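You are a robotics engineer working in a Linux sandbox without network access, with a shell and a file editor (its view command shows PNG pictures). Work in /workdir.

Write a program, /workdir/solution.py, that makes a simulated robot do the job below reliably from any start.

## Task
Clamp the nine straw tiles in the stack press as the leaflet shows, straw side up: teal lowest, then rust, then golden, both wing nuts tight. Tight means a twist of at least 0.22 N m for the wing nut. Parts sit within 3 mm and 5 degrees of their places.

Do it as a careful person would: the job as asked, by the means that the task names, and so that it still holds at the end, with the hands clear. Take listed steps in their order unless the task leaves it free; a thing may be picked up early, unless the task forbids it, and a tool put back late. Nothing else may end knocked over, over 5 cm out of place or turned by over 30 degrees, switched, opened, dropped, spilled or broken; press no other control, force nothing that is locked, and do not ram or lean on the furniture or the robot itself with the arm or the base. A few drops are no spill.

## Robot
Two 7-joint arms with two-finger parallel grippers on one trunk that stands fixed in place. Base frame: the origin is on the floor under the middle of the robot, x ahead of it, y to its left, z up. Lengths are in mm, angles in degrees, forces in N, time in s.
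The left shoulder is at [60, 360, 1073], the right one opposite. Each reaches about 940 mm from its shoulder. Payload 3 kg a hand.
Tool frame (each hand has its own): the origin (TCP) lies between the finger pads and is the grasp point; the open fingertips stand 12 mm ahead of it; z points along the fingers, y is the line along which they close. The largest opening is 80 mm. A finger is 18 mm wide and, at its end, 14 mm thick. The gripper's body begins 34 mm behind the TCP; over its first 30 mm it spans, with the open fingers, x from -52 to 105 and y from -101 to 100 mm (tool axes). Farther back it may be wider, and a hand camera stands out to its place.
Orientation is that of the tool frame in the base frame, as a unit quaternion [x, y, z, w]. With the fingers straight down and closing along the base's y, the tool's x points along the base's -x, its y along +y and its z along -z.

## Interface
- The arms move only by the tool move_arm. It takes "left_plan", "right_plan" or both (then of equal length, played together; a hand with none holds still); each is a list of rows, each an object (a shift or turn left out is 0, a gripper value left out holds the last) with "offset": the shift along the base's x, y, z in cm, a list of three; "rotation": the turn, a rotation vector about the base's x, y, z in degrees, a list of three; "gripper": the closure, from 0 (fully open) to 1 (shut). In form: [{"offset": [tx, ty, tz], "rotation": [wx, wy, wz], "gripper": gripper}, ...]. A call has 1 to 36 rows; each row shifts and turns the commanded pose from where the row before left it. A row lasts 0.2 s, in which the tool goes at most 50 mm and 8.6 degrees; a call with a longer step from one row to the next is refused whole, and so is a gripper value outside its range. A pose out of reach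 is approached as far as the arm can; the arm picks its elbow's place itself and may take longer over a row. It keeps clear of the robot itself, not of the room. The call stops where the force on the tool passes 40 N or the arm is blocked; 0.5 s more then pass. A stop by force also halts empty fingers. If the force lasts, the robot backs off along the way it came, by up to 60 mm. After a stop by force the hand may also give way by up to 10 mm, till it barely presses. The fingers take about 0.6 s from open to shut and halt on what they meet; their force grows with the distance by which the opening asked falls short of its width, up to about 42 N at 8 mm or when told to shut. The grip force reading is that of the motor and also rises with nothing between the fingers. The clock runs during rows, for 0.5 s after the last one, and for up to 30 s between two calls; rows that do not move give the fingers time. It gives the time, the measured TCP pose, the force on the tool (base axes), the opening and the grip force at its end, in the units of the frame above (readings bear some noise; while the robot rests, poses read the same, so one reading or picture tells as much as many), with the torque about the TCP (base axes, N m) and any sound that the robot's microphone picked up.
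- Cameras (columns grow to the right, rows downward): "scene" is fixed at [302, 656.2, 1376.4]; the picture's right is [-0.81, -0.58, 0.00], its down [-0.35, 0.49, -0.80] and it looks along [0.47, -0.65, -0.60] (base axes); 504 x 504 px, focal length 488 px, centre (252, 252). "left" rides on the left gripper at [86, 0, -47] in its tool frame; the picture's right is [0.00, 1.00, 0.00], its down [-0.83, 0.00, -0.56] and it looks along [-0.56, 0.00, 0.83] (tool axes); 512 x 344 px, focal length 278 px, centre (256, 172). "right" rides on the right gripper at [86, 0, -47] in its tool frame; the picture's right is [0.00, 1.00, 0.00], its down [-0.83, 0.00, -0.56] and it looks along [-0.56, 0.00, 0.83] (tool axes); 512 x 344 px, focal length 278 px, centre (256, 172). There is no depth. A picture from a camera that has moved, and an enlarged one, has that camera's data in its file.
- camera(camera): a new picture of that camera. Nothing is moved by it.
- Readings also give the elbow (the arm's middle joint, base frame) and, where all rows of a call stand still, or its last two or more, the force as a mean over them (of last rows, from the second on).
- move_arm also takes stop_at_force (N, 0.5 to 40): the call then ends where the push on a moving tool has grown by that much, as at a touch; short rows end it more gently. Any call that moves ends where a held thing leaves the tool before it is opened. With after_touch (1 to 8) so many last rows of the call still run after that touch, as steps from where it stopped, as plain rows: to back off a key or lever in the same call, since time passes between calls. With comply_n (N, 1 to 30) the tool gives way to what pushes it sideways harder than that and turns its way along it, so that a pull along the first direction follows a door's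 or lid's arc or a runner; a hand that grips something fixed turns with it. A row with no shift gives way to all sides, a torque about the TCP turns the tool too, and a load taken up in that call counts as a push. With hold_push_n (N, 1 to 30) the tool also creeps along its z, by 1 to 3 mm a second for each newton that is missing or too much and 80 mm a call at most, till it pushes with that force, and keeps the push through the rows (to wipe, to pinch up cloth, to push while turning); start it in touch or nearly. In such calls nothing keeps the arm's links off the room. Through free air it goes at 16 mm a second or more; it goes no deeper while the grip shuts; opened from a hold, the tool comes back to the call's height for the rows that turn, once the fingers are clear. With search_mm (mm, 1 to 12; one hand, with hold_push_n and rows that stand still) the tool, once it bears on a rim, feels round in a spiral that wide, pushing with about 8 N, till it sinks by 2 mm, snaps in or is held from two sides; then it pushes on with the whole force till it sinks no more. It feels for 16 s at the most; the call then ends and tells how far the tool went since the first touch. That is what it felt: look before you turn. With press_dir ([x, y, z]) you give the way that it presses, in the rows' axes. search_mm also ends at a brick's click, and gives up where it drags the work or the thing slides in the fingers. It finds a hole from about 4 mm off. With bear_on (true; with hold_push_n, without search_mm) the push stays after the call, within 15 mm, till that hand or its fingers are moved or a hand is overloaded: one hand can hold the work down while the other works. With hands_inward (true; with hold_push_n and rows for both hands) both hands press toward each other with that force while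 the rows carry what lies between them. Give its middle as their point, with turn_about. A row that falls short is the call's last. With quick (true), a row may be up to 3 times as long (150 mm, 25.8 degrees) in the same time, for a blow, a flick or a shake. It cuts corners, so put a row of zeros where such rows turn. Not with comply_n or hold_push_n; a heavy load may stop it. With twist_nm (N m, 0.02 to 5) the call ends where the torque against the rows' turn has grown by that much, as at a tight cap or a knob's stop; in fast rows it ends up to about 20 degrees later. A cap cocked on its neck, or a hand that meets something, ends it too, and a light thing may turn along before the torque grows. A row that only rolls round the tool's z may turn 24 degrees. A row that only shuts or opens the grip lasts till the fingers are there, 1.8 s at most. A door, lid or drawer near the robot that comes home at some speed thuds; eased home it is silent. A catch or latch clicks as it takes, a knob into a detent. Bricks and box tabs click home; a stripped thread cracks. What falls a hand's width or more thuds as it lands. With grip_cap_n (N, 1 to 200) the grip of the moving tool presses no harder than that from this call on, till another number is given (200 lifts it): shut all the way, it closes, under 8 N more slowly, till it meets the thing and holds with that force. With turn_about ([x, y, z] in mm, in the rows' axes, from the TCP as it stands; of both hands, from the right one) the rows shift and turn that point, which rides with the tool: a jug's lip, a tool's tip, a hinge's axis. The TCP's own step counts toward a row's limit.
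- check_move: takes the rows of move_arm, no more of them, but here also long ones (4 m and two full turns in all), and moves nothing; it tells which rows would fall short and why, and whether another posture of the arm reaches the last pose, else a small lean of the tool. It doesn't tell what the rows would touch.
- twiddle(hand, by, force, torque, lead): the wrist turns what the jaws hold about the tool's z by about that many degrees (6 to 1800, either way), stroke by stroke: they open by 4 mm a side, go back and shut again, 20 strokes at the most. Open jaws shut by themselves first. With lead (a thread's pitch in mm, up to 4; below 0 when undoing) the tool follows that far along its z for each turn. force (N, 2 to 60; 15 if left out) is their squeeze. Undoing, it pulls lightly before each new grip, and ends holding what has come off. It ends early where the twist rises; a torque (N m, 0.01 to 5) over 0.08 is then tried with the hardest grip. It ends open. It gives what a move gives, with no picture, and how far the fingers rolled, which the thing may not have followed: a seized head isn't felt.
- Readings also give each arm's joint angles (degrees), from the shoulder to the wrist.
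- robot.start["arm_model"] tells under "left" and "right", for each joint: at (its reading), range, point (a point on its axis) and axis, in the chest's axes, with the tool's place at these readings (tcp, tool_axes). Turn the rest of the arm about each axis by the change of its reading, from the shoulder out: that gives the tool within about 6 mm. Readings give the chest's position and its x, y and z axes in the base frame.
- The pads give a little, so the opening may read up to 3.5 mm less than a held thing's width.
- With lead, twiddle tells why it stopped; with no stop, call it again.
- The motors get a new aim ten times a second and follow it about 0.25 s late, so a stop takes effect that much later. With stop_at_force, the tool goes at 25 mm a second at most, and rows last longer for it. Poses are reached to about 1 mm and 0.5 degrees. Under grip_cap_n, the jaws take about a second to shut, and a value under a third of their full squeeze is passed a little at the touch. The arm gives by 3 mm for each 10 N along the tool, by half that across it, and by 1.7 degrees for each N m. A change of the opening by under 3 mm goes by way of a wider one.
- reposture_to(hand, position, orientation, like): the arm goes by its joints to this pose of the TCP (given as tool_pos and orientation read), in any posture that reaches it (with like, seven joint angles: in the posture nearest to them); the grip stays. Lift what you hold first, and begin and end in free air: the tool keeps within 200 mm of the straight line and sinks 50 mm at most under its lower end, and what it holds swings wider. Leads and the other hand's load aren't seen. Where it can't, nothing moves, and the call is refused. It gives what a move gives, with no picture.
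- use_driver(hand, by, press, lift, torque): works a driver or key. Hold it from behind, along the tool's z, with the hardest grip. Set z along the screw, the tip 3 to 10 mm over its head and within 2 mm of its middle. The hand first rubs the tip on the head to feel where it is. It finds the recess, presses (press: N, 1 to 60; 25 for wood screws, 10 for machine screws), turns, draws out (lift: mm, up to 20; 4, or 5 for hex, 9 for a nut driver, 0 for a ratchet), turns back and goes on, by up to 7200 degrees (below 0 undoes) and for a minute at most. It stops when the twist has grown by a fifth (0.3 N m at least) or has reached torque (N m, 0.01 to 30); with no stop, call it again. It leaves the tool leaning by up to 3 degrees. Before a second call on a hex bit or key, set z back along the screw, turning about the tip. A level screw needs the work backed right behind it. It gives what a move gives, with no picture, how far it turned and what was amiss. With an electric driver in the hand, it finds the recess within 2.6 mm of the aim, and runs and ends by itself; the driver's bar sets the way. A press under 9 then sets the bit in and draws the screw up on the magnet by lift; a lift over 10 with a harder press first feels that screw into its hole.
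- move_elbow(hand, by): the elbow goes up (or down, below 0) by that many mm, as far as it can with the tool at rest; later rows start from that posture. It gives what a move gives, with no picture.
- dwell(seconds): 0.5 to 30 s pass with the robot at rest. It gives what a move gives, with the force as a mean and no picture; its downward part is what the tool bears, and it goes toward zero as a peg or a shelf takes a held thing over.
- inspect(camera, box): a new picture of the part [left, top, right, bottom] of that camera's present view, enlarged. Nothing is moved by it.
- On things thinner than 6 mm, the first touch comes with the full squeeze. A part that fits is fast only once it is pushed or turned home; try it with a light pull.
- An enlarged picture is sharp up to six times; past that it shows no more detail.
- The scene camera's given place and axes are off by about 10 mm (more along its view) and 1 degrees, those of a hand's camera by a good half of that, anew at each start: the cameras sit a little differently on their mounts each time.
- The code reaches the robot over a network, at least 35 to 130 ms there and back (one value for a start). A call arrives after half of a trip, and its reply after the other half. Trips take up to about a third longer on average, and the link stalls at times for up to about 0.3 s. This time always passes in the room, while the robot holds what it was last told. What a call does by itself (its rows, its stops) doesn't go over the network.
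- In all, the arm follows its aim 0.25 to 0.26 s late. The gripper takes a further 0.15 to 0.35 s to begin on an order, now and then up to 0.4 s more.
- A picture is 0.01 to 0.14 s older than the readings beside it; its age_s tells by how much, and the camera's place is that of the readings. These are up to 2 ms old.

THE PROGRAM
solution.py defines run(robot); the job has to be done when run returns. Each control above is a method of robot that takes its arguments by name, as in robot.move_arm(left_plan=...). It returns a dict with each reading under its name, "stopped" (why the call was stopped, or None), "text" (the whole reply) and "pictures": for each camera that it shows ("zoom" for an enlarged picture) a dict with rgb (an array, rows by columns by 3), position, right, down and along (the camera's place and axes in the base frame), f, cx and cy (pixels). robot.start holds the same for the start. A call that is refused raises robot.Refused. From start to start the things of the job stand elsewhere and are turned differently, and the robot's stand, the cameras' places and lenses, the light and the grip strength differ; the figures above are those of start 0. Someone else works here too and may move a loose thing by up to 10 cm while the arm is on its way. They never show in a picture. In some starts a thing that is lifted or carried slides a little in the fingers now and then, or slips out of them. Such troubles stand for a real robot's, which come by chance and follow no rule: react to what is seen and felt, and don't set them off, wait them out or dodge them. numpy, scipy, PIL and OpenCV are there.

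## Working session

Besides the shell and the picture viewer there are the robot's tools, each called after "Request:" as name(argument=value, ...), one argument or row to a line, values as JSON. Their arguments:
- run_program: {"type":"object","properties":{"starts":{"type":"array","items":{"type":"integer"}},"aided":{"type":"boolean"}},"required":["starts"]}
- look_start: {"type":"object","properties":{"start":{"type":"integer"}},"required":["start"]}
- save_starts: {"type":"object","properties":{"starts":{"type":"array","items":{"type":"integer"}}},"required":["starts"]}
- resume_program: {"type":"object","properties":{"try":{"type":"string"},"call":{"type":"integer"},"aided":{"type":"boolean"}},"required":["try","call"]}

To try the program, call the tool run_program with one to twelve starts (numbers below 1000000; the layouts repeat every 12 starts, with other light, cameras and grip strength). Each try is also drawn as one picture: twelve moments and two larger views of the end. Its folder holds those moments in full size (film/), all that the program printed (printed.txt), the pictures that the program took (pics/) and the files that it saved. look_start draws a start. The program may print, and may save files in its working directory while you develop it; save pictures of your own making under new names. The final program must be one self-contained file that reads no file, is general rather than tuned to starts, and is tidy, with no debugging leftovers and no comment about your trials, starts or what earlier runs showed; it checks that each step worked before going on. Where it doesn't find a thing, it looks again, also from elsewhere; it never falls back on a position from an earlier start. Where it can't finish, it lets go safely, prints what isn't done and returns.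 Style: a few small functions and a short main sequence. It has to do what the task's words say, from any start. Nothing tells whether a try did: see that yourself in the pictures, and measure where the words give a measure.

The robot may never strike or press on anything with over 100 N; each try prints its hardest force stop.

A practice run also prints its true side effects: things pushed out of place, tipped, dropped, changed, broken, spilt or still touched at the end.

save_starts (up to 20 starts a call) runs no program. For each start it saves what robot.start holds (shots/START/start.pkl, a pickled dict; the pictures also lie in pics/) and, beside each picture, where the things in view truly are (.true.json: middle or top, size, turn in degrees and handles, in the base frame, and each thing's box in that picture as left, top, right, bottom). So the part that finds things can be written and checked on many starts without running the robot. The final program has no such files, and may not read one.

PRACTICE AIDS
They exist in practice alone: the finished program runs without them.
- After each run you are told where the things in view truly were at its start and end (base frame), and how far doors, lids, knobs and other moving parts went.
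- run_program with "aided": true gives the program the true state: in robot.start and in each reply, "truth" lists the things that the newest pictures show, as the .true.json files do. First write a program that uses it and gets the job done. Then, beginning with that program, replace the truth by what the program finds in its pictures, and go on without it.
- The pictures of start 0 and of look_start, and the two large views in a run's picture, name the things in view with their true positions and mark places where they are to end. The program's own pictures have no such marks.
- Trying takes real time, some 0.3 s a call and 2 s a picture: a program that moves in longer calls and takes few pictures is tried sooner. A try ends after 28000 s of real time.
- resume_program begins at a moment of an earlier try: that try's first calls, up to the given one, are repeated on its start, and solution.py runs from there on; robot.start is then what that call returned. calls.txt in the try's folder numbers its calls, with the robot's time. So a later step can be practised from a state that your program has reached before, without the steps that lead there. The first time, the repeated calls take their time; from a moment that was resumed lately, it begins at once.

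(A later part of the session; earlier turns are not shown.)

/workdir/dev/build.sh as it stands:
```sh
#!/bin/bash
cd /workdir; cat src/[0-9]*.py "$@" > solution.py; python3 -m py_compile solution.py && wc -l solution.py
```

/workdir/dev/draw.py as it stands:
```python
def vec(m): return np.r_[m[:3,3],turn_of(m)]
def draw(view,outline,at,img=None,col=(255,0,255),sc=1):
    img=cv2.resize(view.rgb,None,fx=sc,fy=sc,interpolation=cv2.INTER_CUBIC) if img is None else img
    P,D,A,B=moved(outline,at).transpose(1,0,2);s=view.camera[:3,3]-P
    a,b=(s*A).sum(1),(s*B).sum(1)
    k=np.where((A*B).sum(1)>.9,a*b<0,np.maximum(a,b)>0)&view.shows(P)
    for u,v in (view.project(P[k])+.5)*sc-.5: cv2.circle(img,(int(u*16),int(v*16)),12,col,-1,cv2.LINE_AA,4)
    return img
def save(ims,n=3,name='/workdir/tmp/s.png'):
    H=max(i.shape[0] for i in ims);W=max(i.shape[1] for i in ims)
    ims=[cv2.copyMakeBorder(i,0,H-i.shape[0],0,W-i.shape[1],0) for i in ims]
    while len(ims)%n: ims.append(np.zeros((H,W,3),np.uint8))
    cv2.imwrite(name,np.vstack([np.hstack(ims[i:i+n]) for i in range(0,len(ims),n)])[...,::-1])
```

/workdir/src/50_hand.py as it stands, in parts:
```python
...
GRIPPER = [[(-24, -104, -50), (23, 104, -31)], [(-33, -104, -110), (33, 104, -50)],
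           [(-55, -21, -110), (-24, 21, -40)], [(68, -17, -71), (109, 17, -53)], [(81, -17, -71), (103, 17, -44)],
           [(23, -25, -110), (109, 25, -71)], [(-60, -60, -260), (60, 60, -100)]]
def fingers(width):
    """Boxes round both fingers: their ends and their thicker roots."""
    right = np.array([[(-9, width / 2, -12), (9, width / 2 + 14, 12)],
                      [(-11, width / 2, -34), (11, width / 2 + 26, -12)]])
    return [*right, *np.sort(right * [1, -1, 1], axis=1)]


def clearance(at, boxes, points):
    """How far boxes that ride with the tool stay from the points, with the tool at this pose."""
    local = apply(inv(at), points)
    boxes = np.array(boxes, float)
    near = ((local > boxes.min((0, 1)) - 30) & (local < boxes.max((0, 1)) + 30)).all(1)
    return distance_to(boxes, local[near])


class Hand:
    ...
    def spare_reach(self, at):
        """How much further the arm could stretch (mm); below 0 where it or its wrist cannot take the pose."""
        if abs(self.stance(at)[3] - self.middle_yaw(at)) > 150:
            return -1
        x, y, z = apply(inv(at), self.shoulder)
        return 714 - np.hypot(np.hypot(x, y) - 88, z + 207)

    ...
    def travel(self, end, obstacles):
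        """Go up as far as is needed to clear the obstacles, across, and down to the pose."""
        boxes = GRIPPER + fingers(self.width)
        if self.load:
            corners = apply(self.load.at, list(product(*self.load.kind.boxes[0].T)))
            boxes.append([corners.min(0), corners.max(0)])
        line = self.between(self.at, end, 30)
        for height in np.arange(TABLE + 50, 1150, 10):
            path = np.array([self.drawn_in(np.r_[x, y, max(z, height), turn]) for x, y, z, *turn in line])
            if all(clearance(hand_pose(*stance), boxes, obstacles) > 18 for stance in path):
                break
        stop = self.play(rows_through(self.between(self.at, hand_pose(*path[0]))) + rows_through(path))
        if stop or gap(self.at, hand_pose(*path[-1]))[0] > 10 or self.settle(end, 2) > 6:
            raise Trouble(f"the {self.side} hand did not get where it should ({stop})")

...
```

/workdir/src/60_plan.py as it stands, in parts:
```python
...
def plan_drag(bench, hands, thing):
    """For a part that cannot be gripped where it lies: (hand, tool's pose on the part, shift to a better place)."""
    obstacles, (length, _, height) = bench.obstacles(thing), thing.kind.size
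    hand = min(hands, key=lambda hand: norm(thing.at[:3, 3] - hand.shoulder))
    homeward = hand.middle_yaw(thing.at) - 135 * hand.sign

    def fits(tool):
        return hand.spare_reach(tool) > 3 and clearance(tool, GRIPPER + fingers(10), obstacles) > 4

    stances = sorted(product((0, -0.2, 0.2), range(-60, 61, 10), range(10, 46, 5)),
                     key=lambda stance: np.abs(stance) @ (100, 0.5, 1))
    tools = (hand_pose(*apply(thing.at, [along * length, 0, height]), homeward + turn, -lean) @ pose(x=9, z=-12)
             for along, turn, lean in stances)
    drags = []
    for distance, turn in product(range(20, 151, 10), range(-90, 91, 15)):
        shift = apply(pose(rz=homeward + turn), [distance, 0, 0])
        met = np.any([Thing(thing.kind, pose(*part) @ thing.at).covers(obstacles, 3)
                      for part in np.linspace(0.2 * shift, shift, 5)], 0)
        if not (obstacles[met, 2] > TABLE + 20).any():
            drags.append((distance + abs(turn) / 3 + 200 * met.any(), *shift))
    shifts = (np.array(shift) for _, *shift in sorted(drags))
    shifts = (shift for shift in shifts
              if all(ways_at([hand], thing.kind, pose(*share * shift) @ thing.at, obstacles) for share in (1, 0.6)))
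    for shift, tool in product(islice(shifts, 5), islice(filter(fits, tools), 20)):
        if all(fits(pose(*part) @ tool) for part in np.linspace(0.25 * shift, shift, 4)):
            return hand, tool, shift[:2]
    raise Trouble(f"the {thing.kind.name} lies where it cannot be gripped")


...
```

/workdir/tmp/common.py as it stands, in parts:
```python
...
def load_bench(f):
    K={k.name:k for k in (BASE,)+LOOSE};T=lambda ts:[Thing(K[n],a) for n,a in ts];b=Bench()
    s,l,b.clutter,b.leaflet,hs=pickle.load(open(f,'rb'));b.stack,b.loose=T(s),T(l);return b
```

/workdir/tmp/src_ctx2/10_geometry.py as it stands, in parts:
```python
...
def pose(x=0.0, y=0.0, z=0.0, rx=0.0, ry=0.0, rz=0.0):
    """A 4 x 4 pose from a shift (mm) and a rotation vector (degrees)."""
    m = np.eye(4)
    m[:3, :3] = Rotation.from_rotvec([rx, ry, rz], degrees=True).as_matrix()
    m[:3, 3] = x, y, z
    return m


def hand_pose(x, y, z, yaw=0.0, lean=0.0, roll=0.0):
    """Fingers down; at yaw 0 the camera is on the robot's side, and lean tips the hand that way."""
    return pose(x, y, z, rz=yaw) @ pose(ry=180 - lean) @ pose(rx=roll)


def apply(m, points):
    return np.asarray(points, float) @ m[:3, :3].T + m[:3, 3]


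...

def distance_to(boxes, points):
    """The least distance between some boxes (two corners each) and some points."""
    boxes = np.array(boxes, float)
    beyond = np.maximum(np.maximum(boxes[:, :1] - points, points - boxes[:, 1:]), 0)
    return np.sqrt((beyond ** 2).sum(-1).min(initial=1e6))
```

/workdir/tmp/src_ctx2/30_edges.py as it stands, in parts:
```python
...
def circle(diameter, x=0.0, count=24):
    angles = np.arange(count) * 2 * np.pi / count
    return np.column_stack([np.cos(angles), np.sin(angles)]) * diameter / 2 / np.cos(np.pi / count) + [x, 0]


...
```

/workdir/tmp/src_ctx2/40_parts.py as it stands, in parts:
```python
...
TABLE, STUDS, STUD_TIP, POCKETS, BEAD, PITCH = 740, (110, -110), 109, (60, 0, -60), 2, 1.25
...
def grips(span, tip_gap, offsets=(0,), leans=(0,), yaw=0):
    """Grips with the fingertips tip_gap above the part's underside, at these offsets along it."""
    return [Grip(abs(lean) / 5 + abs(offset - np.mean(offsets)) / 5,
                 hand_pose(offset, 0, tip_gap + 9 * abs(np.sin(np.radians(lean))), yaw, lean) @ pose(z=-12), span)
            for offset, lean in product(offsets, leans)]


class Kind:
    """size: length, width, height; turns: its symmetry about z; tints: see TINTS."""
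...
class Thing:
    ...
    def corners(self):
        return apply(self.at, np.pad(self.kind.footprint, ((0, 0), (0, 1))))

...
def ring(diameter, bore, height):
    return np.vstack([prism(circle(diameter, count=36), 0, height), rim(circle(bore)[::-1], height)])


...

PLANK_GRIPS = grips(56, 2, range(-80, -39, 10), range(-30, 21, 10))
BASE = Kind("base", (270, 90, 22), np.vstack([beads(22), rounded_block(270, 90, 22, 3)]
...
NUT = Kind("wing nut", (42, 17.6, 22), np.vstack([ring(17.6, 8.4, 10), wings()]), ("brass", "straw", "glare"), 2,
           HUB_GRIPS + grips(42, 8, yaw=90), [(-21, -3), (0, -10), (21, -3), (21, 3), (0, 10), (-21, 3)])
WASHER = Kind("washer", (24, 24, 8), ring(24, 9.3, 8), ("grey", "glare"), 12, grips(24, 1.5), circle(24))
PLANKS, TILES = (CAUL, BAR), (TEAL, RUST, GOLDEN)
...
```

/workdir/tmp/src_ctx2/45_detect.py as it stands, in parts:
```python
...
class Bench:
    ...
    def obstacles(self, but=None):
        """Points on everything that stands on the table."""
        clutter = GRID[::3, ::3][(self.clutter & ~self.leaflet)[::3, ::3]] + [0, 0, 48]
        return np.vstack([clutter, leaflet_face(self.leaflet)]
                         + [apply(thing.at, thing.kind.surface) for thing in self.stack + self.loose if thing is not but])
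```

```bash
cd /workdir && cat dev/hooks.py dev/x.py tmp/p3.py tmp/common.py; ls runs
```

```text
# ---- dev hooks
import pickle, time, sys, os
exec(open('/workdir/dev/draw.py').read())
np.set_printoptions(precision=1, suppress=True, linewidth=200)
DEV = dict(n=0, clock=0.0, log=open('dev.txt', 'w', buffering=1))
def log(*a, echo=False):
    print('%6.1f' % DEV['clock'], *a, file=DEV['log'])
    if echo: print('%6.1f' % DEV['clock'], *a)
def caller(skip=('play', 'move', 'settle', 'travel', 'go', 'rise', 'roll', 'bear_down', '_play', '_fit', 'wrapped', '<listcomp>', '<genexpr>')):
    f = sys._getframe(2); last = ''
    while f.f_code.co_name in skip: last = f.f_code.co_name; f = f.f_back
    return f.f_code.co_name + '.' + last
_note0, _play0, _fit0 = Hand.note, Hand.play, fit
def _note(self, reply):
    DEV['clock'] = reply.get('clock', DEV['clock']); self.reply = reply
    return _note0(self, reply)
def _play(self, rows, **o):
    stop = _play0(self, rows, **o)
    log(self.side[0], caller(), len(rows), o or '', self.stance(self.at), 'w', self.width, 'F', self.force, 'M', self.moment.round(2).tolist(), 'q', np.int32(self.reply[self.side+'_joint angles']), 'el', np.int32(self.reply[self.side+'_elbow']), (stop or '')[:150])
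    if self.side == 'right': DEV['elbow'] = min(DEV.get('elbow', 0), self.reply['right_elbow'][1])
    return stop
def _fit(outline, guess, views, spread, reach, *a, **k):
    at, share = _fit0(outline, guess, views, spread, reach, *a, **k)
    who = caller()
    if not who.startswith('detect'):
        DEV['n'] += 1
        log('  fit', DEV['n'], who, 'change', vec(inv(guess) @ at).round(2).tolist(), 'share %.2f' % share, 'at', vec(at))
        cv2.imwrite('fit%03d.jpg' % DEV['n'], draw(views[0], outline, at, sc=2)[..., ::-1], [1, 85])
        pickle.dump((outline, guess, [(v.rgb, v.f, v.centre, v.camera, v.blockers) for v in views], spread, reach, at, share, who), open('fit%03d.pkl' % DEV['n'], 'wb'))
    return at, share
Hand.note, Hand.play, fit = _note, _play, _fit
def _trouble(self, *a):
    Exception.__init__(self, *a); log('TROUBLE', str(a[0])[:150], echo=True)
Trouble.__init__ = _trouble
def wrap(cls, name, before=None, after=None):
    f = getattr(cls, name)
    def wrapped(self, *a, **k):
        if before: before(self, *a)
        r = f(self, *a, **k)
        if after: after(self, r, *a)
        return r
    setattr(cls, name, wrapped)
wrap(Fitter, 'drag', lambda F, t: log('drag', t.kind.name, t.at[:2, 3]))
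wrap(Fitter, 'take', lambda F, c: log('carry' if c.final else 'relay', c.thing.kind.name, c.hand.side, round(c.cost), c.hand.stance(c.start @ c.grip.tool), c.hand.stance(c.end @ c.grip.tool)))
wrap(Fitter, 'lower', None, lambda F, r, h, tool: log('short', h.load.kind.name, round((h.at @ h.load.at - tool @ h.load.at)[2, 3], 1), r, echo=not r))
def _step(F, k, x, z):
    save_state(F, 'state_%d_%d.pkl' % (z, x)); log('STEP', z, x)
wrap(Fitter, 'add', _step)
def save_state(F, name='state.pkl'):
    b = F.bench; T = lambda ts: [(t.kind.name, t.at) for t in ts]
    pickle.dump((T(b.stack), T(b.loose), b.clutter, b.leaflet, [(h.mount_error, T([h.load] if h.load else []), h.height_error) for h in F.hands]), open(name, 'wb'))
def load_state(F, name):
    K = {k.name: k for k in (BASE,) + LOOSE}; T = lambda ts: [Thing(K[n], a) for n, a in ts]; b = F.bench
    s, l, b.clutter, b.leaflet, hs = pickle.load(open(name, 'rb')); b.stack, b.loose = T(s), T(l)
    for h, (e, ld, he) in zip(F.hands, hs): h.mount_error = e; h.load = (T(ld) or [None])[0]; h.height_error = he

def run(robot):
    n = int(os.getcwd().split('start')[-1])
    F = Fitter(robot); b = F.bench
    try:
        for h in F.hands:
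            F.calibrate(h); F.survey(590, 280 * h.sign)
        for layer in layers(): persist(F, F.add, *layer)
        save_state(F)
        for x in STUDS:
            S = Screwing(F, x); persist(F, S.start); h = S.hand; tool = S.tool
            for k in range(18):
                tool = pose(z=-PITCH / 2) @ tool
                h.set_width(56); h.roll(180, 22.5); h.settle(tool, 0.8); h.set_width(0); m0 = h.moment[2]
                stop = h.roll(-180, 6, twist_nm=0.08)
                if stop: break
            log('snug after', k + 1, 'strokes +', round(yaw_of(inv(h.at) @ tool)), 'level %.1f' % (h.at[2, 3] - 755), 'Mz', h.moment[2], 'w', h.width, stop[:140] if stop else None, echo=True)
            h.look(); curve = []; y0 = h.stance(h.at)[3]
            top = 1.0 if n == 0 and x < 0 else 0.4
            for i in range(60):
                if h.stance(h.at)[3] < h.middle_yaw(h.at) - 145:
                    t = h.at; h.set_width(56); h.roll(180, 22.5); h.settle(pose(*t[:3, 3]) @ pose(rz=180) @ pose(*-t[:3, 3]) @ t, .8); h.set_width(0); y0 += 180
                h.play([{'rotation': [0, 0, -3]}, {}, {}]); curve.append((round(y0 - h.stance(h.at)[3]), h.moment[2].item()))
                if abs(h.moment[2]) > top: break
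            log('curve', ' '.join('%d:%.2f' % c for c in curve[::1 + len(curve) // 14] + curve[-1:]), 'w', h.width, h.force, echo=True)
            h.set_width(56); h.look(); h.rise(45)
        F.park(h)
    except Trouble as t:
        log('GAVE UP', echo=True)
    log('elbow', DEV['elbow'], echo=True)
exec(open('/workdir/tmp/common.py').read())
for s in map(int,sys.argv[1:]):
    b=load_bench(f'runs/011_start{s}/state_22_60.pkl');r=FakeRobot(s);F=Fitter(r);F.bench=b;out=[];T0=time.time()
    def take(c): b.loose.remove(c.thing);out.append(f'[relay {c.hand.side[0]} {c.cost:.0f}]');F.k=c.thing.kind
    def set_down(h,at): b.loose.append(Thing(F.k,at))
    def drag(t): h,tool,sh=plan_drag(b,F.hands,t);t.at=pose(*.9*sh)@t.at;out.append('[drag]')
    F.take,F.set_down,F.drag=take,set_down,drag
    try:
        for kind,x,z in layers():
            goal=F.base@pose(x,0,z);c=F.fetch(kind,ways_at(F.hands,kind,goal,b.obstacles(),TILTS.get(kind,(0,-3,3,-6,6))))
            b.loose.remove(c.thing);b.stack.append(Thing(kind,goal));out.append(f'{kind.name[:2]}{c.hand.side[0].upper()}{c.cost:.0f}'+(f'/t{tilt_of(c.end):.0f}' if tilt_of(c.end)>1 else ''))
        for x in STUDS:
            S=Screwing(F,x);hand=S.hand;tip=pose(*apply(F.base,[x,0,STUD_TIP]));tool=tip@hand_pose(0,0,15,hand.middle_yaw(tip)+90)
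            c=F.fetch(NUT,{(hand,n):Way(0,tool@inv(g.tool)) for n,g in enumerate(HUB_GRIPS)});b.loose.remove(c.thing)
            cl=min(clearance(tip@hand_pose(0,0,8,a),GRIPPER,b.obstacles()) for a in range(0,360,20))
            out.append(f'nut{hand.side[0].upper()}{c.cost:.0f} spare{hand.spare_reach(tool):.0f} clear{cl:.0f}')
    except Trouble as t: out.append(str(t))
    print(s,' '.join(out),f'{time.time()-T0:.0f}s',flush=True)
import glob,pickle,json,sys,time
for f in sorted(glob.glob('/workdir/src/[0-9]*.py')): exec(compile(open(f).read(),f,'exec'))
np.set_printoptions(precision=2,suppress=True,linewidth=170)
def toolof(r,h):
    m=np.eye(4);m[:3,:3]=Rotation.from_quat(r[h+'_orientation']).as_matrix();m[:3,3]=r[h+'_tool_pos'];return m
def mkview(p,tool,width,err):
    v=View(p,[(tool,box+[[-2],[2]]) for box in fingers(width+2)]);v.camera=v.stated@err;return v
def load6(i,h,err=np.eye(4),pre='v'):
    return [mkview(p,toolof(r,h),r[h+'_width'],err) for t,hh,r,p in pickle.load(open(f'/workdir/runs/006_start{i}/log.pkl','rb')) if p is not None and hh==h and t.startswith(pre)]
def truth(i):
    T={}
    for c in ('scene','left','right'):
        for t in json.load(open(f'/workdir/shots/{i}/pics/000_{c}.true.json'))['things']: T[(t['name'],tuple(t['centre']))]=t
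    for t in pickle.load(open(f'/workdir/runs/006_start{i}/truth.pkl','rb')): T[(t['name'],tuple(t['centre']))]=t
    return list(T.values())
exec(open('/workdir/dev/draw.py').read())
class FakeRobot:
    def __init__(s,i): s.start=pickle.load(open(f'/workdir/shots/{i}/start.pkl','rb'))
def loadfit(f):
    o,g,vs,sp,re,at,sh,who=pickle.load(open(f,'rb'));views=[]
    for rgb,ff,c,cam,bl in vs:
        v=View.__new__(View);v.rgb,v.f,v.centre,v.camera,v.blockers=rgb,ff,c,cam,bl;v.shades=np.log(rgb.astype(np.float32)+40);views.append(v)
    return o,g,views,sp,re,at,sh,who
def load_bench(f):
    K={k.name:k for k in (BASE,)+LOOSE};T=lambda ts:[Thing(K[n],a) for n,a in ts];b=Bench()
    s,l,b.clutter,b.leaflet,hs=pickle.load(open(f,'rb'));b.stack,b.loose=T(s),T(l);return b
002_start0
003_start0
004_start0
005_start0
006_start0
006_start1
006_start10
006_start11
006_start2
006_start3
006_start4
006_start5
006_start6
006_start7
006_start8
006_start9
007_start0
007_start7
008_start0
009_start0
010_start0
010_start6
010_start7
011_start0
011_start1
011_start10
011_start11
011_start2
011_start3
011_start4
011_start5
011_start6
011_start7
011_start8
011_start9
012_start9
013_start9
014_start6
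015_start1
015_start6
```

View /workdir/start0/pics/000_scene.png

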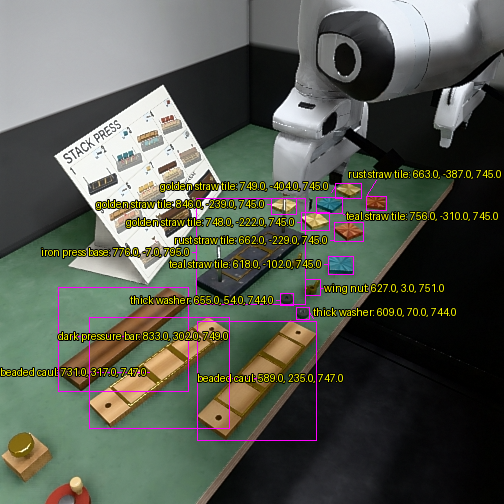

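```bash
cd /workdir && cat > tmp/m1.py <<'EOF'
exec(open('/workdir/tmp/common.py').read())
ims=[]
for s in map(int,sys.argv[1:]):
    b=load_bench(f'runs/011_start{s}/state_22_60.pkl')
    im=np.full((560,1100,3),255,np.uint8)
    P=lambda p:(int(550-p[1]),int(1080-p[0]))
    for p in b.obstacles(): cv2.circle(im,P(p),1,(170,170,170),-1)
    for t in b.stack+b.loose:
        cv2.polylines(im,[np.array([P(c) for c in t.corners()])],True,(0,0,200),1);cv2.putText(im,t.kind.name[:2],P(t.at[:3,3]),0,.45,(0,0,0))
    for sy in (360,-360): cv2.circle(im,P((60,sy)),800,(0,160,0),1)
    cv2.putText(im,str(s),(10,30),0,1,(0,0,0))
    ims.append(cv2.resize(im,None,fx=.7,fy=.7,interpolation=cv2.INTER_AREA))
if len(ims)%2: ims.append(ims[0]*0)
cv2.imwrite('tmp/s.png',np.vstack([np.hstack(ims[i:i+2]) for i in range(0,len(ims),2)]))
EOF
python3 tmp/m1.py 0 4 11 3
```

```text
(no output)
```

View /workdir/tmp/s.png

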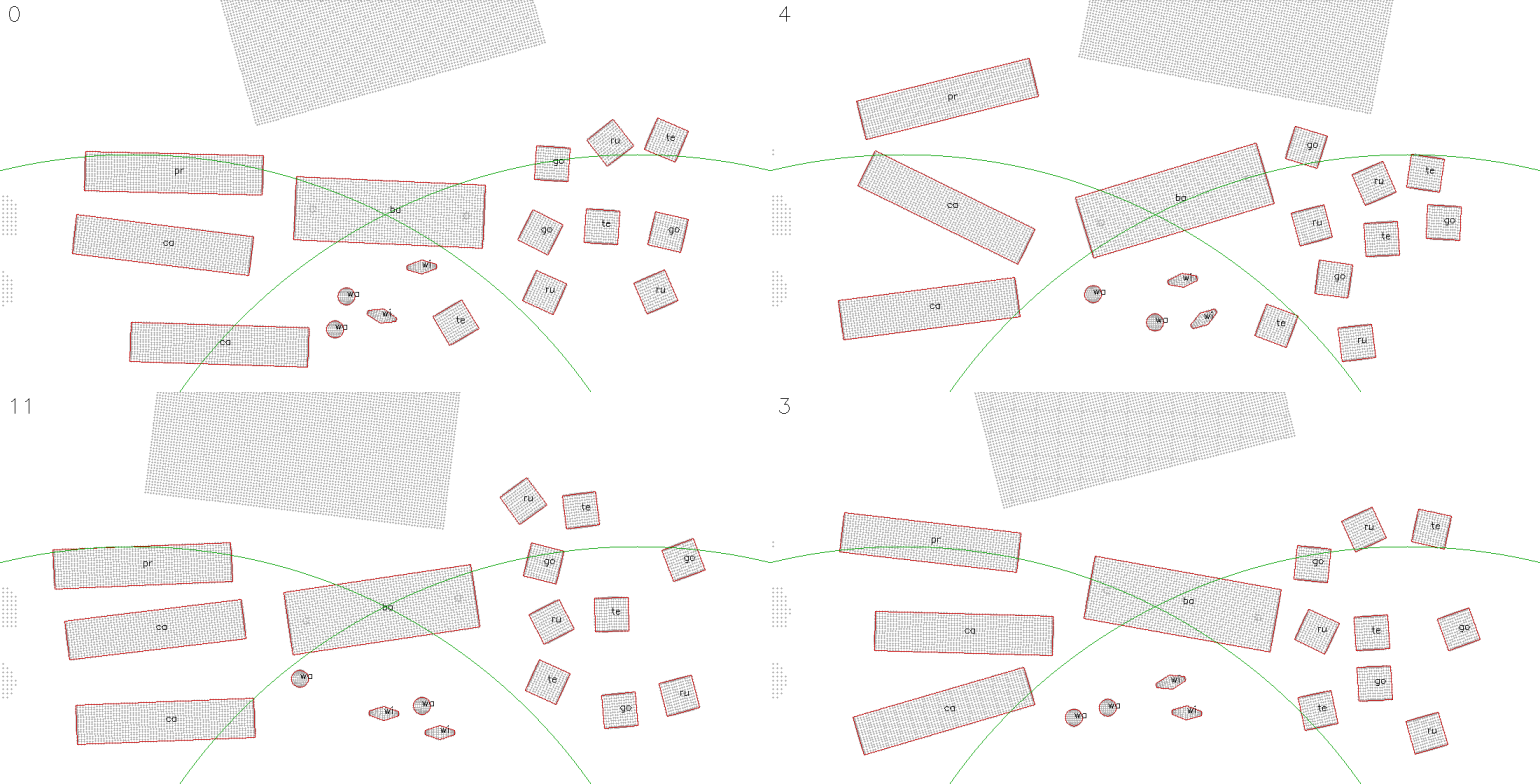

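```bash
cd /workdir && python3 - <<'EOF'
import re
p='src/40_parts.py';s=open(p).read()
s=s.replace("HUB_GRIPS + grips(42, 8, yaw=90), [(-21, -3), (0, -10), (21, -3), (21, 3), (0, 10), (-21, 3)])",
"HUB_GRIPS + grips(42, 6, leans=LEANS, yaw=90), [(-21, -3), (0, -10), (21, -3), (21, 3), (0, 10), (-21, 3)])")
s=s.replace('WASHER = Kind("washer", (24, 24, 8), ring(24, 9.3, 8), ("grey", "glare"), 12, grips(24, 1.5), circle(24))',
'WASHER = Kind("washer", (24, 24, 8), ring(24, 9.3, 8), ("grey", "glare"), 12, grips(24, 1.5, leans=LEANS), circle(24))')
s=s.replace("PLANK_GRIPS = grips(56, 2, range(-80, -39, 10), range(-30, 21, 10))","LEANS = range(-30, 21, 10)\nPLANK_GRIPS = grips(56, 2, range(-80, -39, 10), LEANS)")
open(p,'w').write(s)
p='src/60_plan.py';s=open(p).read()
a=s.index("    def fits(tool):");b=s.index("    drags = []")
s=s[:a]+'''    def fits(tool):
        return (hand.spare_reach(tool) > 3 and apply(tool, corners_of(GRIPPER))[:, 2].min() > TABLE + 10
                and clearance(tool, GRIPPER + fingers(10), obstacles) > 4)

    def on_part(along, turn, lean, spin):
        tool = hand_pose(0, 0, 0, homeward + turn, -lean) @ pose(rz=spin)
        tips = apply(tool, corners_of(fingers(10)))
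        contact = tips[tips[:, 2] < tips[:, 2].min() + 0.1].mean(0)
        return pose(*apply(thing.at, [along * length, 0, height]) - contact) @ tool

    stances = sorted(product((0, -0.2, 0.2), range(-60, 61, 10), range(10, 46, 5), range(-90, 91, 30)),
                     key=lambda stance: np.abs(stance) @ (100, 0.5, 1, 1))
    tools = (on_part(*stance) for stance in stances)
'''+s[b:]
open(p,'w').write(s)
p='src/10_geometry.py';s=open(p).read()
s=s.replace('''def distance_to(boxes''','''def corners_of(boxes):
    return np.array([corner for box in boxes for corner in product(*np.transpose(box))])


def distance_to(boxes''')
open(p,'w').write(s)
p='src/50_hand.py';s=open(p).read()
s=s.replace("corners = apply(self.load.at, list(product(*self.load.kind.boxes[0].T)))","corners = apply(self.load.at, corners_of(self.load.kind.boxes))")
open(p,'w').write(s)
EOF
(python3 tmp/p3.py 4 0 11 1 2 3 > tmp/a.txt 2>&1 &  python3 tmp/p3.py 5 6 7 8 9 10 > tmp/b.txt 2>&1; wait); cat tmp/a.txt tmp/b.txt
```

```text
Still running in the background as job /tmp/bash_jobs.1000/56c27a844571 (pid 3646).
```

```bash
cd /workdir && cat tmp/a.txt tmp/b.txt; uptime
```

```text
4 teR21 teR24/t3 teR26/t3 caL11 ruR20 ruR22/t3 ruR17 caL9 goR19 goR18 [drag] goR16 [drag] prL8 waL8 waR11 nutL4 spare46 clear1000 [relay r 113] nutR4 spare4 clear102 130s
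0 teR16 teR26/t3 teR22 caR9 ruR14 ruR20 ruR19 caL9 goR13 goR11 goR10 prL9 waL8 waR9 nutL4 spare36 clear1000 [relay r 118] nutR4 spare50 clear1000 105s
11 teR17 teR25/t3 teR37/t6 caL10 ruR15 ruR20 [drag] [relay r 125] ruR9 caL9 goR14 goR12 goR10 prL9 waL9 waR12 nutL4 spare67 clear1000 nutR4 spare33 clear72 168s
1 teL14 teR24/t3 teR38/t6 caL10 ruR16 ruR21 ruR10 caL9 goR14 goR12 goR12 [drag] prL16 waL8 waR9 nutL4 spare59 clear102 nutR10 spare34 clear57 97s
2 teR13 teR18 [relay r 130] teR13 caL10 ruR12 ruR16 ruR9 caL9 goR12 goR12 goR11 prL10 waL8 waR9 nutL4 spare30 clear113 nutR10 spare68 clear1000 86s
5 teR15 teR27/t3 [relay r 132] teR13 caL14 ruR14 ruR20 ruR13 caL14 goR13 goR11 goR10 prL11 waL8 waR8 nutL4 spare19 clear1000 [relay l 114] nutR4 spare58 clear110 126s
6 teR13 teR12 teR14 caL9 ruR13 ruR11 ruR14 caL8 goR12 goR11 goR16 [drag] prL9 waL10 waR11 nutL4 spare58 clear1000 nutR7 spare33 clear97 104s
7 teR12 teR12 [drag] teR19 caL10 ruR12 ruR10 ruR9 caL9 goL9 goR9 goR9 [drag] prL14 waL8 waR12 nutL4 spare50 clear1000 [relay l 114] nutR4 spare78 clear1000 131s
8 teR12 teR16 [drag] [relay r 131] teR13 caL20/t2 ruR13 ruR18 ruR32/t3 caL17 goR12 goR9 goR9 prL15 waL9 waR9 nutL4 spare10 clear64 nutR4 spare74 clear112 119s
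 20:19:05 up  2:14,  0 users,  load average: 2.01, 1.90, 1.58
```

```bash
cd /workdir && sleep 150; tail -n 1 tmp/a.txt; tail -n 2 tmp/b.txt; dev/build.sh dev/hooks.py dev/x.py
```

```text
3 teR13 teR17 teR21 caL20/t2 ruR12 ruR14 ruR21 caL17 goR12 goR9 goR10 [drag] prL27/t2 waL9 waR8 nutL4 spare10 clear1000 [relay r 114] nutR4 spare73 clear1000 62s
9 teR14 teR23 [relay r 128] teR13 caL22 ruR14 ruR18 ruR8 caL10 goR13 goR11 [relay r 126] goR8 prL14 waL8 waR9 nutL5 spare24 clear1000 [relay l 113] nutR4 spare62 clear1000 114s
10 teL15 teR31/t3 [relay r 131] teR15 caL10 ruR17 ruR25/t3 ruR9 caL9 goL9 goR13 goR12 prL9 waL9 waR9 nutL4 spare60 clear1000 [relay r 113] nutR4 spare39 clear1000 66s
1132 solution.py
```

Request:
run_program(
  starts=[0,4,3,11],
)

```text
start 0: the program ran to its end; ended at 2147 s after 822 calls; force stops 0; side effects: none; picture: runs/016_start0/film.png
truly, at the start (base frame, mm): iron press base middle [776.0, -7.0, 795.0], turned -92.0 degrees; teal straw tile middle [756.0, -310.0, 745.0], turned -94.0 degrees; teal straw tile middle [618.0, -102.0, 745.0], turned -59.0 degrees; teal straw tile middle [880.0, -401.0, 745.0], turned -113.0 degrees; beaded caul middle [589.0, 235.0, 747.0], turned -92.0 degrees; rust straw tile middle [663.0, -387.0, 745.0], turned -67.0 degrees; rust straw tile middle [662.0, -229.0, 745.0], turned -114.0 degrees; rust straw tile middle [875.0, -321.0, 745.0], turned -51.0 degrees; beaded caul middle [731.0, 317.0, 747.0], turned -97.0 degrees; golden straw tile middle [846.0, -239.0, 745.0], turned -94.0 degrees; golden straw tile middle [748.0, -222.0, 745.0], turned -117.0 degrees; golden straw tile middle [749.0, -404.0, 745.0], turned -103.0 degrees; dark pressure bar middle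 [833.0, 302.0, 749.0], turned -91.0 degrees; thick washer middle [609.0, 70.0, 744.0], turned -81.0 degrees; thick washer middle [655.0, 54.0, 744.0], turned -91.0 degrees; wing nut middle [627.0, 3.0, 751.0], turned -104.0 degrees
truly, at the end (base frame, mm): iron press base middle [776.0, -7.0, 795.0], turned -92.0 degrees; beaded caul middle [777.0, -8.0, 779.0], turned -92.0 degrees; beaded caul middle [776.0, -8.0, 801.0], turned -92.0 degrees; golden straw tile middle [774.0, -67.0, 812.0], turned -2.0 degrees; golden straw tile middle [778.0, 51.0, 810.0], turned -92.0 degrees; golden straw tile middle [776.0, -8.0, 811.0], turned -3.0 degrees; dark pressure bar middle [775.0, -7.0, 830.0], turned -92.0 degrees; thick washer middle [780.0, 103.0, 835.0], turned -90.0 degrees; thick washer middle [771.0, -116.0, 851.0], turned -72.0 degrees; wing nut middle [780.0, 103.0, 850.0], turned -28.0 degrees; wing nut middle [810.0, -209.0, 748.0], turned -81.0 degrees; stack press leaflet middle [1061.0, 5.0, 873.0], turned -73.0 degrees; crank wheel middle [670.0, 560.0, 760.0], turned -90.0 degrees
 204.8 short teal tile -1.2 False
 230.2 short teal tile -1.0 False
 253.2 short teal tile -1.3 False
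 253.2 TROUBLE the teal tile does not go down
 324.8 short teal tile 1.4 False
 349.9 short teal tile -0.8 False
 374.0 short teal tile -1.2 False
 374.0 TROUBLE the teal tile does not go down
 444.9 short teal tile 0.5 False
 469.1 short teal tile -1.0 False
 494.4 short teal tile -0.7 False
 494.4 TROUBLE the teal tile does not go down
 567.1 short teal tile 0.9 False
 588.9 short teal tile -0.7 False
 613.0 short teal tile -0.4 False
 613.0 TROUBLE the teal tile does not go down
 683.6 short teal tile -0.9 False
 705.4 short teal tile -0.2 False
 729.6 short teal tile -0.1 False
 729.6 TROUBLE the teal tile does not go down
1054.7 short rust tile -0.7 False
1655.2 snug after 13 strokes + -95 level 100.1 Mz -0.05 w 15.8 stopped in row 17 (left hand): the torque grew by the amount asked; the commanded pose is now the measured one
1733.0 curve 3:0.08 18:0.04 33:0.06 47:0.08 62:0.06 77:0.10 93:0.04 108:0.12 122:0.39 137:0.15 153:-0.02 167:0.34 173:0.44 w 16.9 [ 0.5 -0.5  0.5]
1815.1 short wing nut 7.2 False
1838.5 short wing nut 6.5 False
1866.5 short wing nut 6.0 False
1866.5 TROUBLE the wing nut does not go down
1938.5 short wing nut 5.4 False
1965.5 short wing nut 4.6 False
1988.8 short wing nut 4.6 False
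1988.8 TROUBLE the wing nut does not go down
2037.4 TROUBLE the wing nut has slipped
2061.1 TROUBLE the wing nut is not where it was
2083.0 TROUBLE the wing nut is not where it was
2106.0 TROUBLE the wing nut is not where it was
2126.7 TROUBLE the wing nut is not where it was
2147.3 TROUBLE the wing nut is not where it was
2147.3 GAVE UP
2147.3 elbow -428.2

start 4: the program ran to its end; ended at 2062 s after 619 calls; force stops 0; side effects: stack caul1 is still touched; stack rust1 is still touched; picture: runs/016_start4/film.png
truly, at the start (base frame, mm): iron press base middle [794.0, -28.0, 795.0], turned -73.0 degrees; teal straw tile middle [738.0, -324.0, 745.0], turned -86.0 degrees; teal straw tile middle [614.0, -174.0, 745.0], turned -111.0 degrees; teal straw tile middle [832.0, -387.0, 745.0], turned -99.0 degrees; beaded caul middle [639.0, 323.0, 747.0], turned -83.0 degrees; rust straw tile middle [589.0, -288.0, 745.0], turned -83.0 degrees; rust straw tile middle [757.0, -224.0, 745.0], turned -75.0 degrees; rust straw tile middle [817.0, -314.0, 745.0], turned -67.0 degrees; beaded caul middle [783.0, 298.0, 747.0], turned -116.0 degrees; golden straw tile middle [869.0, -217.0, 745.0], turned -107.0 degrees; golden straw tile middle [681.0, -256.0, 745.0], turned -98.0 degrees; golden straw tile middle [762.0, -413.0, 745.0], turned -92.0 degrees; dark pressure bar middle [939.0, 297.0, 749.0], turned -76.0 degrees; thick washer middle [659.0, 89.0, 744.0], turned -80.0 degrees; thick washer middle [619.0, 0.0, 744.0], turned -124.0 degrees; wing nut middle [679.0, -40.0, 751.0], turned -81.0 degrees
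truly, at the end (base frame, mm): iron press base middle [794.0, -28.0, 795.0], turned -73.0 degrees; beaded caul middle [795.0, -29.0, 779.0], turned -73.0 degrees; rust straw tile middle [802.0, -28.0, 791.0], turned 105.0 degrees; rust straw tile middle [719.0, -121.0, 745.0], turned -74.0 degrees; rust straw tile middle [778.0, 28.0, 789.0], turned -73.0 degrees; beaded caul middle [783.0, 298.0, 747.0], turned -116.0 degrees; golden straw tile middle [681.0, -256.0, 745.0], turned -98.0 degrees; dark pressure bar middle [939.0, 297.0, 749.0], turned -76.0 degrees; thick washer middle [659.0, 89.0, 744.0], turned -80.0 degrees; thick washer middle [619.0, 0.0, 744.0], turned -124.0 degrees; wing nut middle [679.0, -40.0, 751.0], turned -81.0 degrees; wing nut middle [624.0, -70.0, 751.0], turned -54.0 degrees; stack press leaflet middle [1062.0, -122.0, 873.0], turned -101.0 degrees; crank wheel middle [670.0, 560.0, 760.0], turned -90.0 degrees
 200.7 short teal tile -0.1 False
 223.2 short teal tile 1.3 False
 245.9 short teal tile 0.3 False
 245.9 TROUBLE the teal tile does not go down
 315.2 short teal tile -0.2 False
 336.5 short teal tile -0.1 False
 359.0 short teal tile 1.4 False
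 359.0 TROUBLE the teal tile does not go down
 429.9 short teal tile -0.0 False
 452.5 short teal tile 0.6 False
 540.6 short teal tile 0.7 False
 564.2 short teal tile 0.3 False
 587.8 short teal tile 1.1 False
 587.8 TROUBLE the teal tile does not go down
 660.4 short teal tile -0.3 False
 687.5 short teal tile 0.1 False
 710.0 short teal tile -0.3 False
 710.0 TROUBLE the teal tile does not go down
 781.2 short teal tile 0.5 False
 803.9 short teal tile 0.5 False
 827.7 short teal tile 0.6 False
 827.7 TROUBLE the teal tile does not go down
 900.4 short teal tile -0.8 False
 946.3 TROUBLE the fingers met something
 976.6 TROUBLE the fingers met something
1141.5 short rust tile 0.1 False
1166.5 short rust tile -0.0 False
1189.4 short rust tile -0.1 False
1189.4 TROUBLE the rust tile does not go down
1262.2 short rust tile -0.2 False
1283.7 short rust tile 0.4 False
1306.3 short rust tile 0.3 False
1306.3 TROUBLE the rust tile does not go down
1387.4 short rust tile -0.0 False
1412.5 short rust tile 0.0 False
1435.0 short rust tile -0.0 False
1435.0 TROUBLE the rust tile does not go down
1513.9 short rust tile 0.9 False
1540.1 short rust tile 0.3 False
1563.8 short rust tile 0.4 False
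1563.8 TROUBLE the rust tile does not go down
1644.7 short rust tile 0.3 False
1668.6 short rust tile 0.2 False
1689.9 short rust tile 0.8 False
1689.9 TROUBLE the rust tile does not go down
1776.5 short rust tile -0.3 False
1805.0 short rust tile -0.5 False
1826.4 short rust tile -0.1 False
1826.4 TROUBLE the rust tile does not go down
1894.1 short rust tile 3.0 False
1916.6 short rust tile 0.6 False
1938.9 short rust tile 0.7 False
1938.9 TROUBLE the rust tile does not go down
2019.1 short rust tile 0.7 False
2040.4 short rust tile 0.8 False
2061.8 short rust tile 0.9 False
2061.8 TROUBLE the rust tile does not go down
2061.8 GAVE UP
2061.8 elbow -432.6

start 3: the program ran to its end; ended at 2350 s after 937 calls; force stops 0; side effects: stack nut1 is still touched; picture: runs/016_start3/film.png
truly, at the start (base frame, mm): iron press base middle [778.0, -40.0, 795.0], turned -100.0 degrees; teal straw tile middle [735.0, -310.0, 745.0], turned -87.0 degrees; teal straw tile middle [624.0, -233.0, 745.0], turned -78.0 degrees; teal straw tile middle [884.0, -395.0, 745.0], turned -102.0 degrees; beaded caul middle [625.0, 301.0, 747.0], turned -74.0 degrees; rust straw tile middle [593.0, -389.0, 745.0], turned -74.0 degrees; rust straw tile middle [737.0, -231.0, 745.0], turned -115.0 degrees; rust straw tile middle [883.0, -299.0, 745.0], turned -64.0 degrees; beaded caul middle [736.0, 273.0, 747.0], turned -92.0 degrees; golden straw tile middle [834.0, -225.0, 745.0], turned -96.0 degrees; golden straw tile middle [663.0, -315.0, 745.0], turned -88.0 degrees; golden straw tile middle [741.0, -434.0, 745.0], turned -70.0 degrees; dark pressure bar middle [866.0, 321.0, 749.0], turned -96.0 degrees; thick washer middle [615.0, 115.0, 744.0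], turned -91.0 degrees; thick washer middle [629.0, 67.0, 744.0], turned -89.0 degrees; wing nut middle [665.0, -23.0, 751.0], turned -75.0 degrees
truly, at the end (base frame, mm): iron press base middle [778.0, -40.0, 795.0], turned -100.0 degrees; teal straw tile middle [778.0, -40.0, 767.0], turned 170.0 degrees; teal straw tile middle [788.0, 19.0, 767.0], turned -100.0 degrees; beaded caul middle [778.0, -41.0, 779.0], turned -100.0 degrees; rust straw tile middle [778.0, -41.0, 789.0], turned -11.0 degrees; rust straw tile middle [789.0, 18.0, 788.0], turned -100.0 degrees; rust straw tile middle [768.0, -99.0, 790.0], turned -10.0 degrees; beaded caul middle [778.0, -40.0, 801.0], turned -100.0 degrees; golden straw tile middle [788.0, 18.0, 810.0], turned -100.0 degrees; golden straw tile middle [778.0, -40.0, 811.0], turned -100.0 degrees; golden straw tile middle [768.0, -99.0, 812.0], turned -100.0 degrees; dark pressure bar middle [778.0, -40.0, 830.0], turned 80.0 degrees; thick washer middle [797.0, 69.0, 835.0], turned -94.0 degrees; thick washer middle [758.0, -148.0, 851.0], turned -122.0 degrees; wing nut middle [757.0, -148.0, 867.0], turned -5.0 degrees; wing nut middle [797.0, 69.0, 850.0], turned 11.0 degrees
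 205.0 short teal tile -0.6 False
 234.9 short teal tile -0.5 False
 329.9 TROUBLE the fingers met something
 365.2 TROUBLE the fingers met something
 722.3 short golden tile -0.6 False
1275.0 snug after 13 strokes + -87 level 100.6 Mz 0.06 w 16.0 stopped in row 16 (left hand): the torque grew by the amount asked; the commanded pose is now the measured one
1350.5 curve 3:0.00 18:0.05 33:0.06 48:0.09 63:0.03 78:0.08 93:0.11 108:0.07 123:0.10 138:0.21 153:0.12 167:0.40 169:1.21 w 17.2 [-4.9 -0.9  0.7]
1436.6 short wing nut 6.7 False
1464.4 short wing nut 5.5 False
1491.2 short wing nut 5.2 False
1491.2 TROUBLE the wing nut does not go down
1562.1 short wing nut 5.6 False
1587.6 short wing nut 5.4 False
1613.1 short wing nut 5.6 False
1613.1 TROUBLE the wing nut does not go down
1686.7 short wing nut 5.7 False
1713.4 short wing nut 6.0 False
1737.7 short wing nut 6.6 False
1737.7 TROUBLE the wing nut does not go down
1809.7 short wing nut 6.8 False
1835.2 short wing nut 6.5 False
1861.0 short wing nut 6.1 False
1861.0 TROUBLE the wing nut does not go down
1931.9 short wing nut 6.3 False
1957.3 short wing nut 6.9 False
1980.8 short wing nut 6.1 False
1980.8 TROUBLE the wing nut does not go down
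2058.1 short wing nut 5.9 False
2083.7 short wing nut 5.6 False
2110.9 short wing nut 5.6 False
2110.9 TROUBLE the wing nut does not go down
2181.6 short wing nut 5.9 False
2204.8 short wing nut 6.3 False
2230.5 short wing nut 6.4 False
2230.5 TROUBLE the wing nut does not go down
2301.0 short wing nut 6.3 False
2324.2 short wing nut 6.2 False
2349.7 short wing nut 6.0 False
2349.7 TROUBLE the wing nut does not go down
2349.7 GAVE UP
2349.7 elbow -422.8

start 11: the program ran to its end; ended at 2782 s after 969 calls; force stops 0; side effects: none; picture: runs/016_start11/film.png
truly, at the start (base frame, mm): iron press base middle [769.0, 4.0, 795.0], turned -82.0 degrees; teal straw tile middle [761.0, -324.0, 745.0], turned -89.0 degrees; teal straw tile middle [665.0, -232.0, 745.0], turned -115.0 degrees; teal straw tile middle [910.0, -281.0, 745.0], turned -83.0 degrees; beaded caul middle [609.0, 313.0, 747.0], turned -88.0 degrees; rust straw tile middle [644.0, -420.0, 745.0], turned -76.0 degrees; rust straw tile middle [750.0, -239.0, 745.0], turned -63.0 degrees; rust straw tile middle [923.0, -199.0, 745.0], turned -54.0 degrees; beaded caul middle [740.0, 327.0, 747.0], turned -83.0 degrees; golden straw tile middle [834.0, -228.0, 745.0], turned -105.0 degrees; golden straw tile middle [624.0, -335.0, 745.0], turned -85.0 degrees; golden straw tile middle [838.0, -427.0, 745.0], turned -69.0 degrees; dark pressure bar middle [831.0, 345.0, 749.0], turned -88.0 degrees; thick washer middle [670.0, 122.0, 744.0], turned -71.0 degrees; thick washer middle [631.0, -52.0, 744.0], turned -98.0 degrees; wing nut middle [621.0, 2.0, 751.0], turned -91.0 degrees
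truly, at the end (base frame, mm): iron press base middle [769.0, 4.0, 795.0], turned -82.0 degrees; beaded caul middle [768.0, 3.0, 801.0], turned -82.0 degrees; rust straw tile middle [770.0, 4.0, 789.0], turned 8.0 degrees; rust straw tile middle [762.0, 63.0, 789.0], turned 8.0 degrees; beaded caul middle [769.0, 5.0, 779.0], turned -82.0 degrees; golden straw tile middle [759.0, 62.0, 811.0], turned -82.0 degrees; golden straw tile middle [768.0, 4.0, 811.0], turned 7.0 degrees; dark pressure bar middle [769.0, 4.0, 830.0], turned -82.0 degrees; thick washer middle [784.0, -104.0, 851.0], turned -63.0 degrees; thick washer middle [753.0, 113.0, 836.0], turned -30.0 degrees; wing nut middle [753.0, 113.0, 851.0], turned -158.0 degrees; wing nut middle [661.0, -147.0, 749.0], turned -119.0 degrees; crank wheel middle [670.0, 560.0, 760.0], turned -90.0 degrees; stack press leaflet middle [1011.0, 117.0, 873.0], turned -97.0 degrees
 159.0 short teal tile -0.5 False
 184.9 short teal tile -0.5 False
 214.1 short teal tile 1.4 False
 214.1 TROUBLE the teal tile does not go down
 292.5 short teal tile 1.2 False
 380.8 short teal tile -0.3 False
 404.4 short teal tile 0.2 False
 428.4 short teal tile -0.5 False
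 428.4 TROUBLE the teal tile does not go down
 517.2 short teal tile 0.1 False
 545.5 short teal tile 0.3 False
 569.2 short teal tile -0.4 False
 569.2 TROUBLE the teal tile does not go down
 651.8 short teal tile -0.1 False
 674.3 short teal tile 0.2 False
 698.3 short teal tile -0.2 False
 698.3 TROUBLE the teal tile does not go down
 779.8 short teal tile -0.9 False
 806.0 short teal tile -1.4 False
 828.7 short teal tile -1.1 False
 828.7 TROUBLE the teal tile does not go down
 983.2 short teal tile 1.0 False
1007.6 short teal tile 1.2 False
1032.2 short teal tile 0.8 False
1032.2 TROUBLE the teal tile does not go down
1599.2 short golden tile 0.0 False
1622.0 short golden tile 0.4 False
1996.3 snug after 12 strokes + -162 level 100.3 Mz 0.06 w 16.2 stopped in row 28 (left hand): the torque grew by the amount asked; the commanded pose is now the measured one
2019.9 curve 3:0.31 9:0.17 15:0.20 21:0.05 27:0.05 33:-0.03 39:-0.01 45:0.12 51:0.26 56:0.34 59:0.83 w 17.4 [1.5 2.1 0.4]
2074.4 short wing nut 4.3 False
2096.9 short wing nut 4.3 False
2119.2 short wing nut 4.8 False
2119.2 TROUBLE the wing nut does not go down
2190.2 short wing nut 4.2 False
2214.7 short wing nut 4.3 False
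2237.1 short wing nut 4.4 False
2237.1 TROUBLE the wing nut does not go down
2303.7 short wing nut 4.8 False
2328.4 short wing nut 4.4 False
2351.9 short wing nut 4.7 False
2351.9 TROUBLE the wing nut does not go down
2420.5 short wing nut 5.5 False
2443.6 short wing nut 5.0 False
2468.4 short wing nut 5.0 False
2468.4 TROUBLE the wing nut does not go down
2540.4 short wing nut 5.0 False
2568.9 short wing nut 5.1 False
2593.9 short wing nut 5.3 False
2593.9 TROUBLE the wing nut does not go down
2661.6 short wing nut 4.6 False
2686.3 short wing nut 4.7 False
2712.3 short wing nut 4.8 False
2712.3 TROUBLE the wing nut does not go down
2759.6 TROUBLE the wing nut has slipped
2781.7 TROUBLE the wing nut is not where it was
2781.7 GAVE UP
2781.7 elbow -485.6
```

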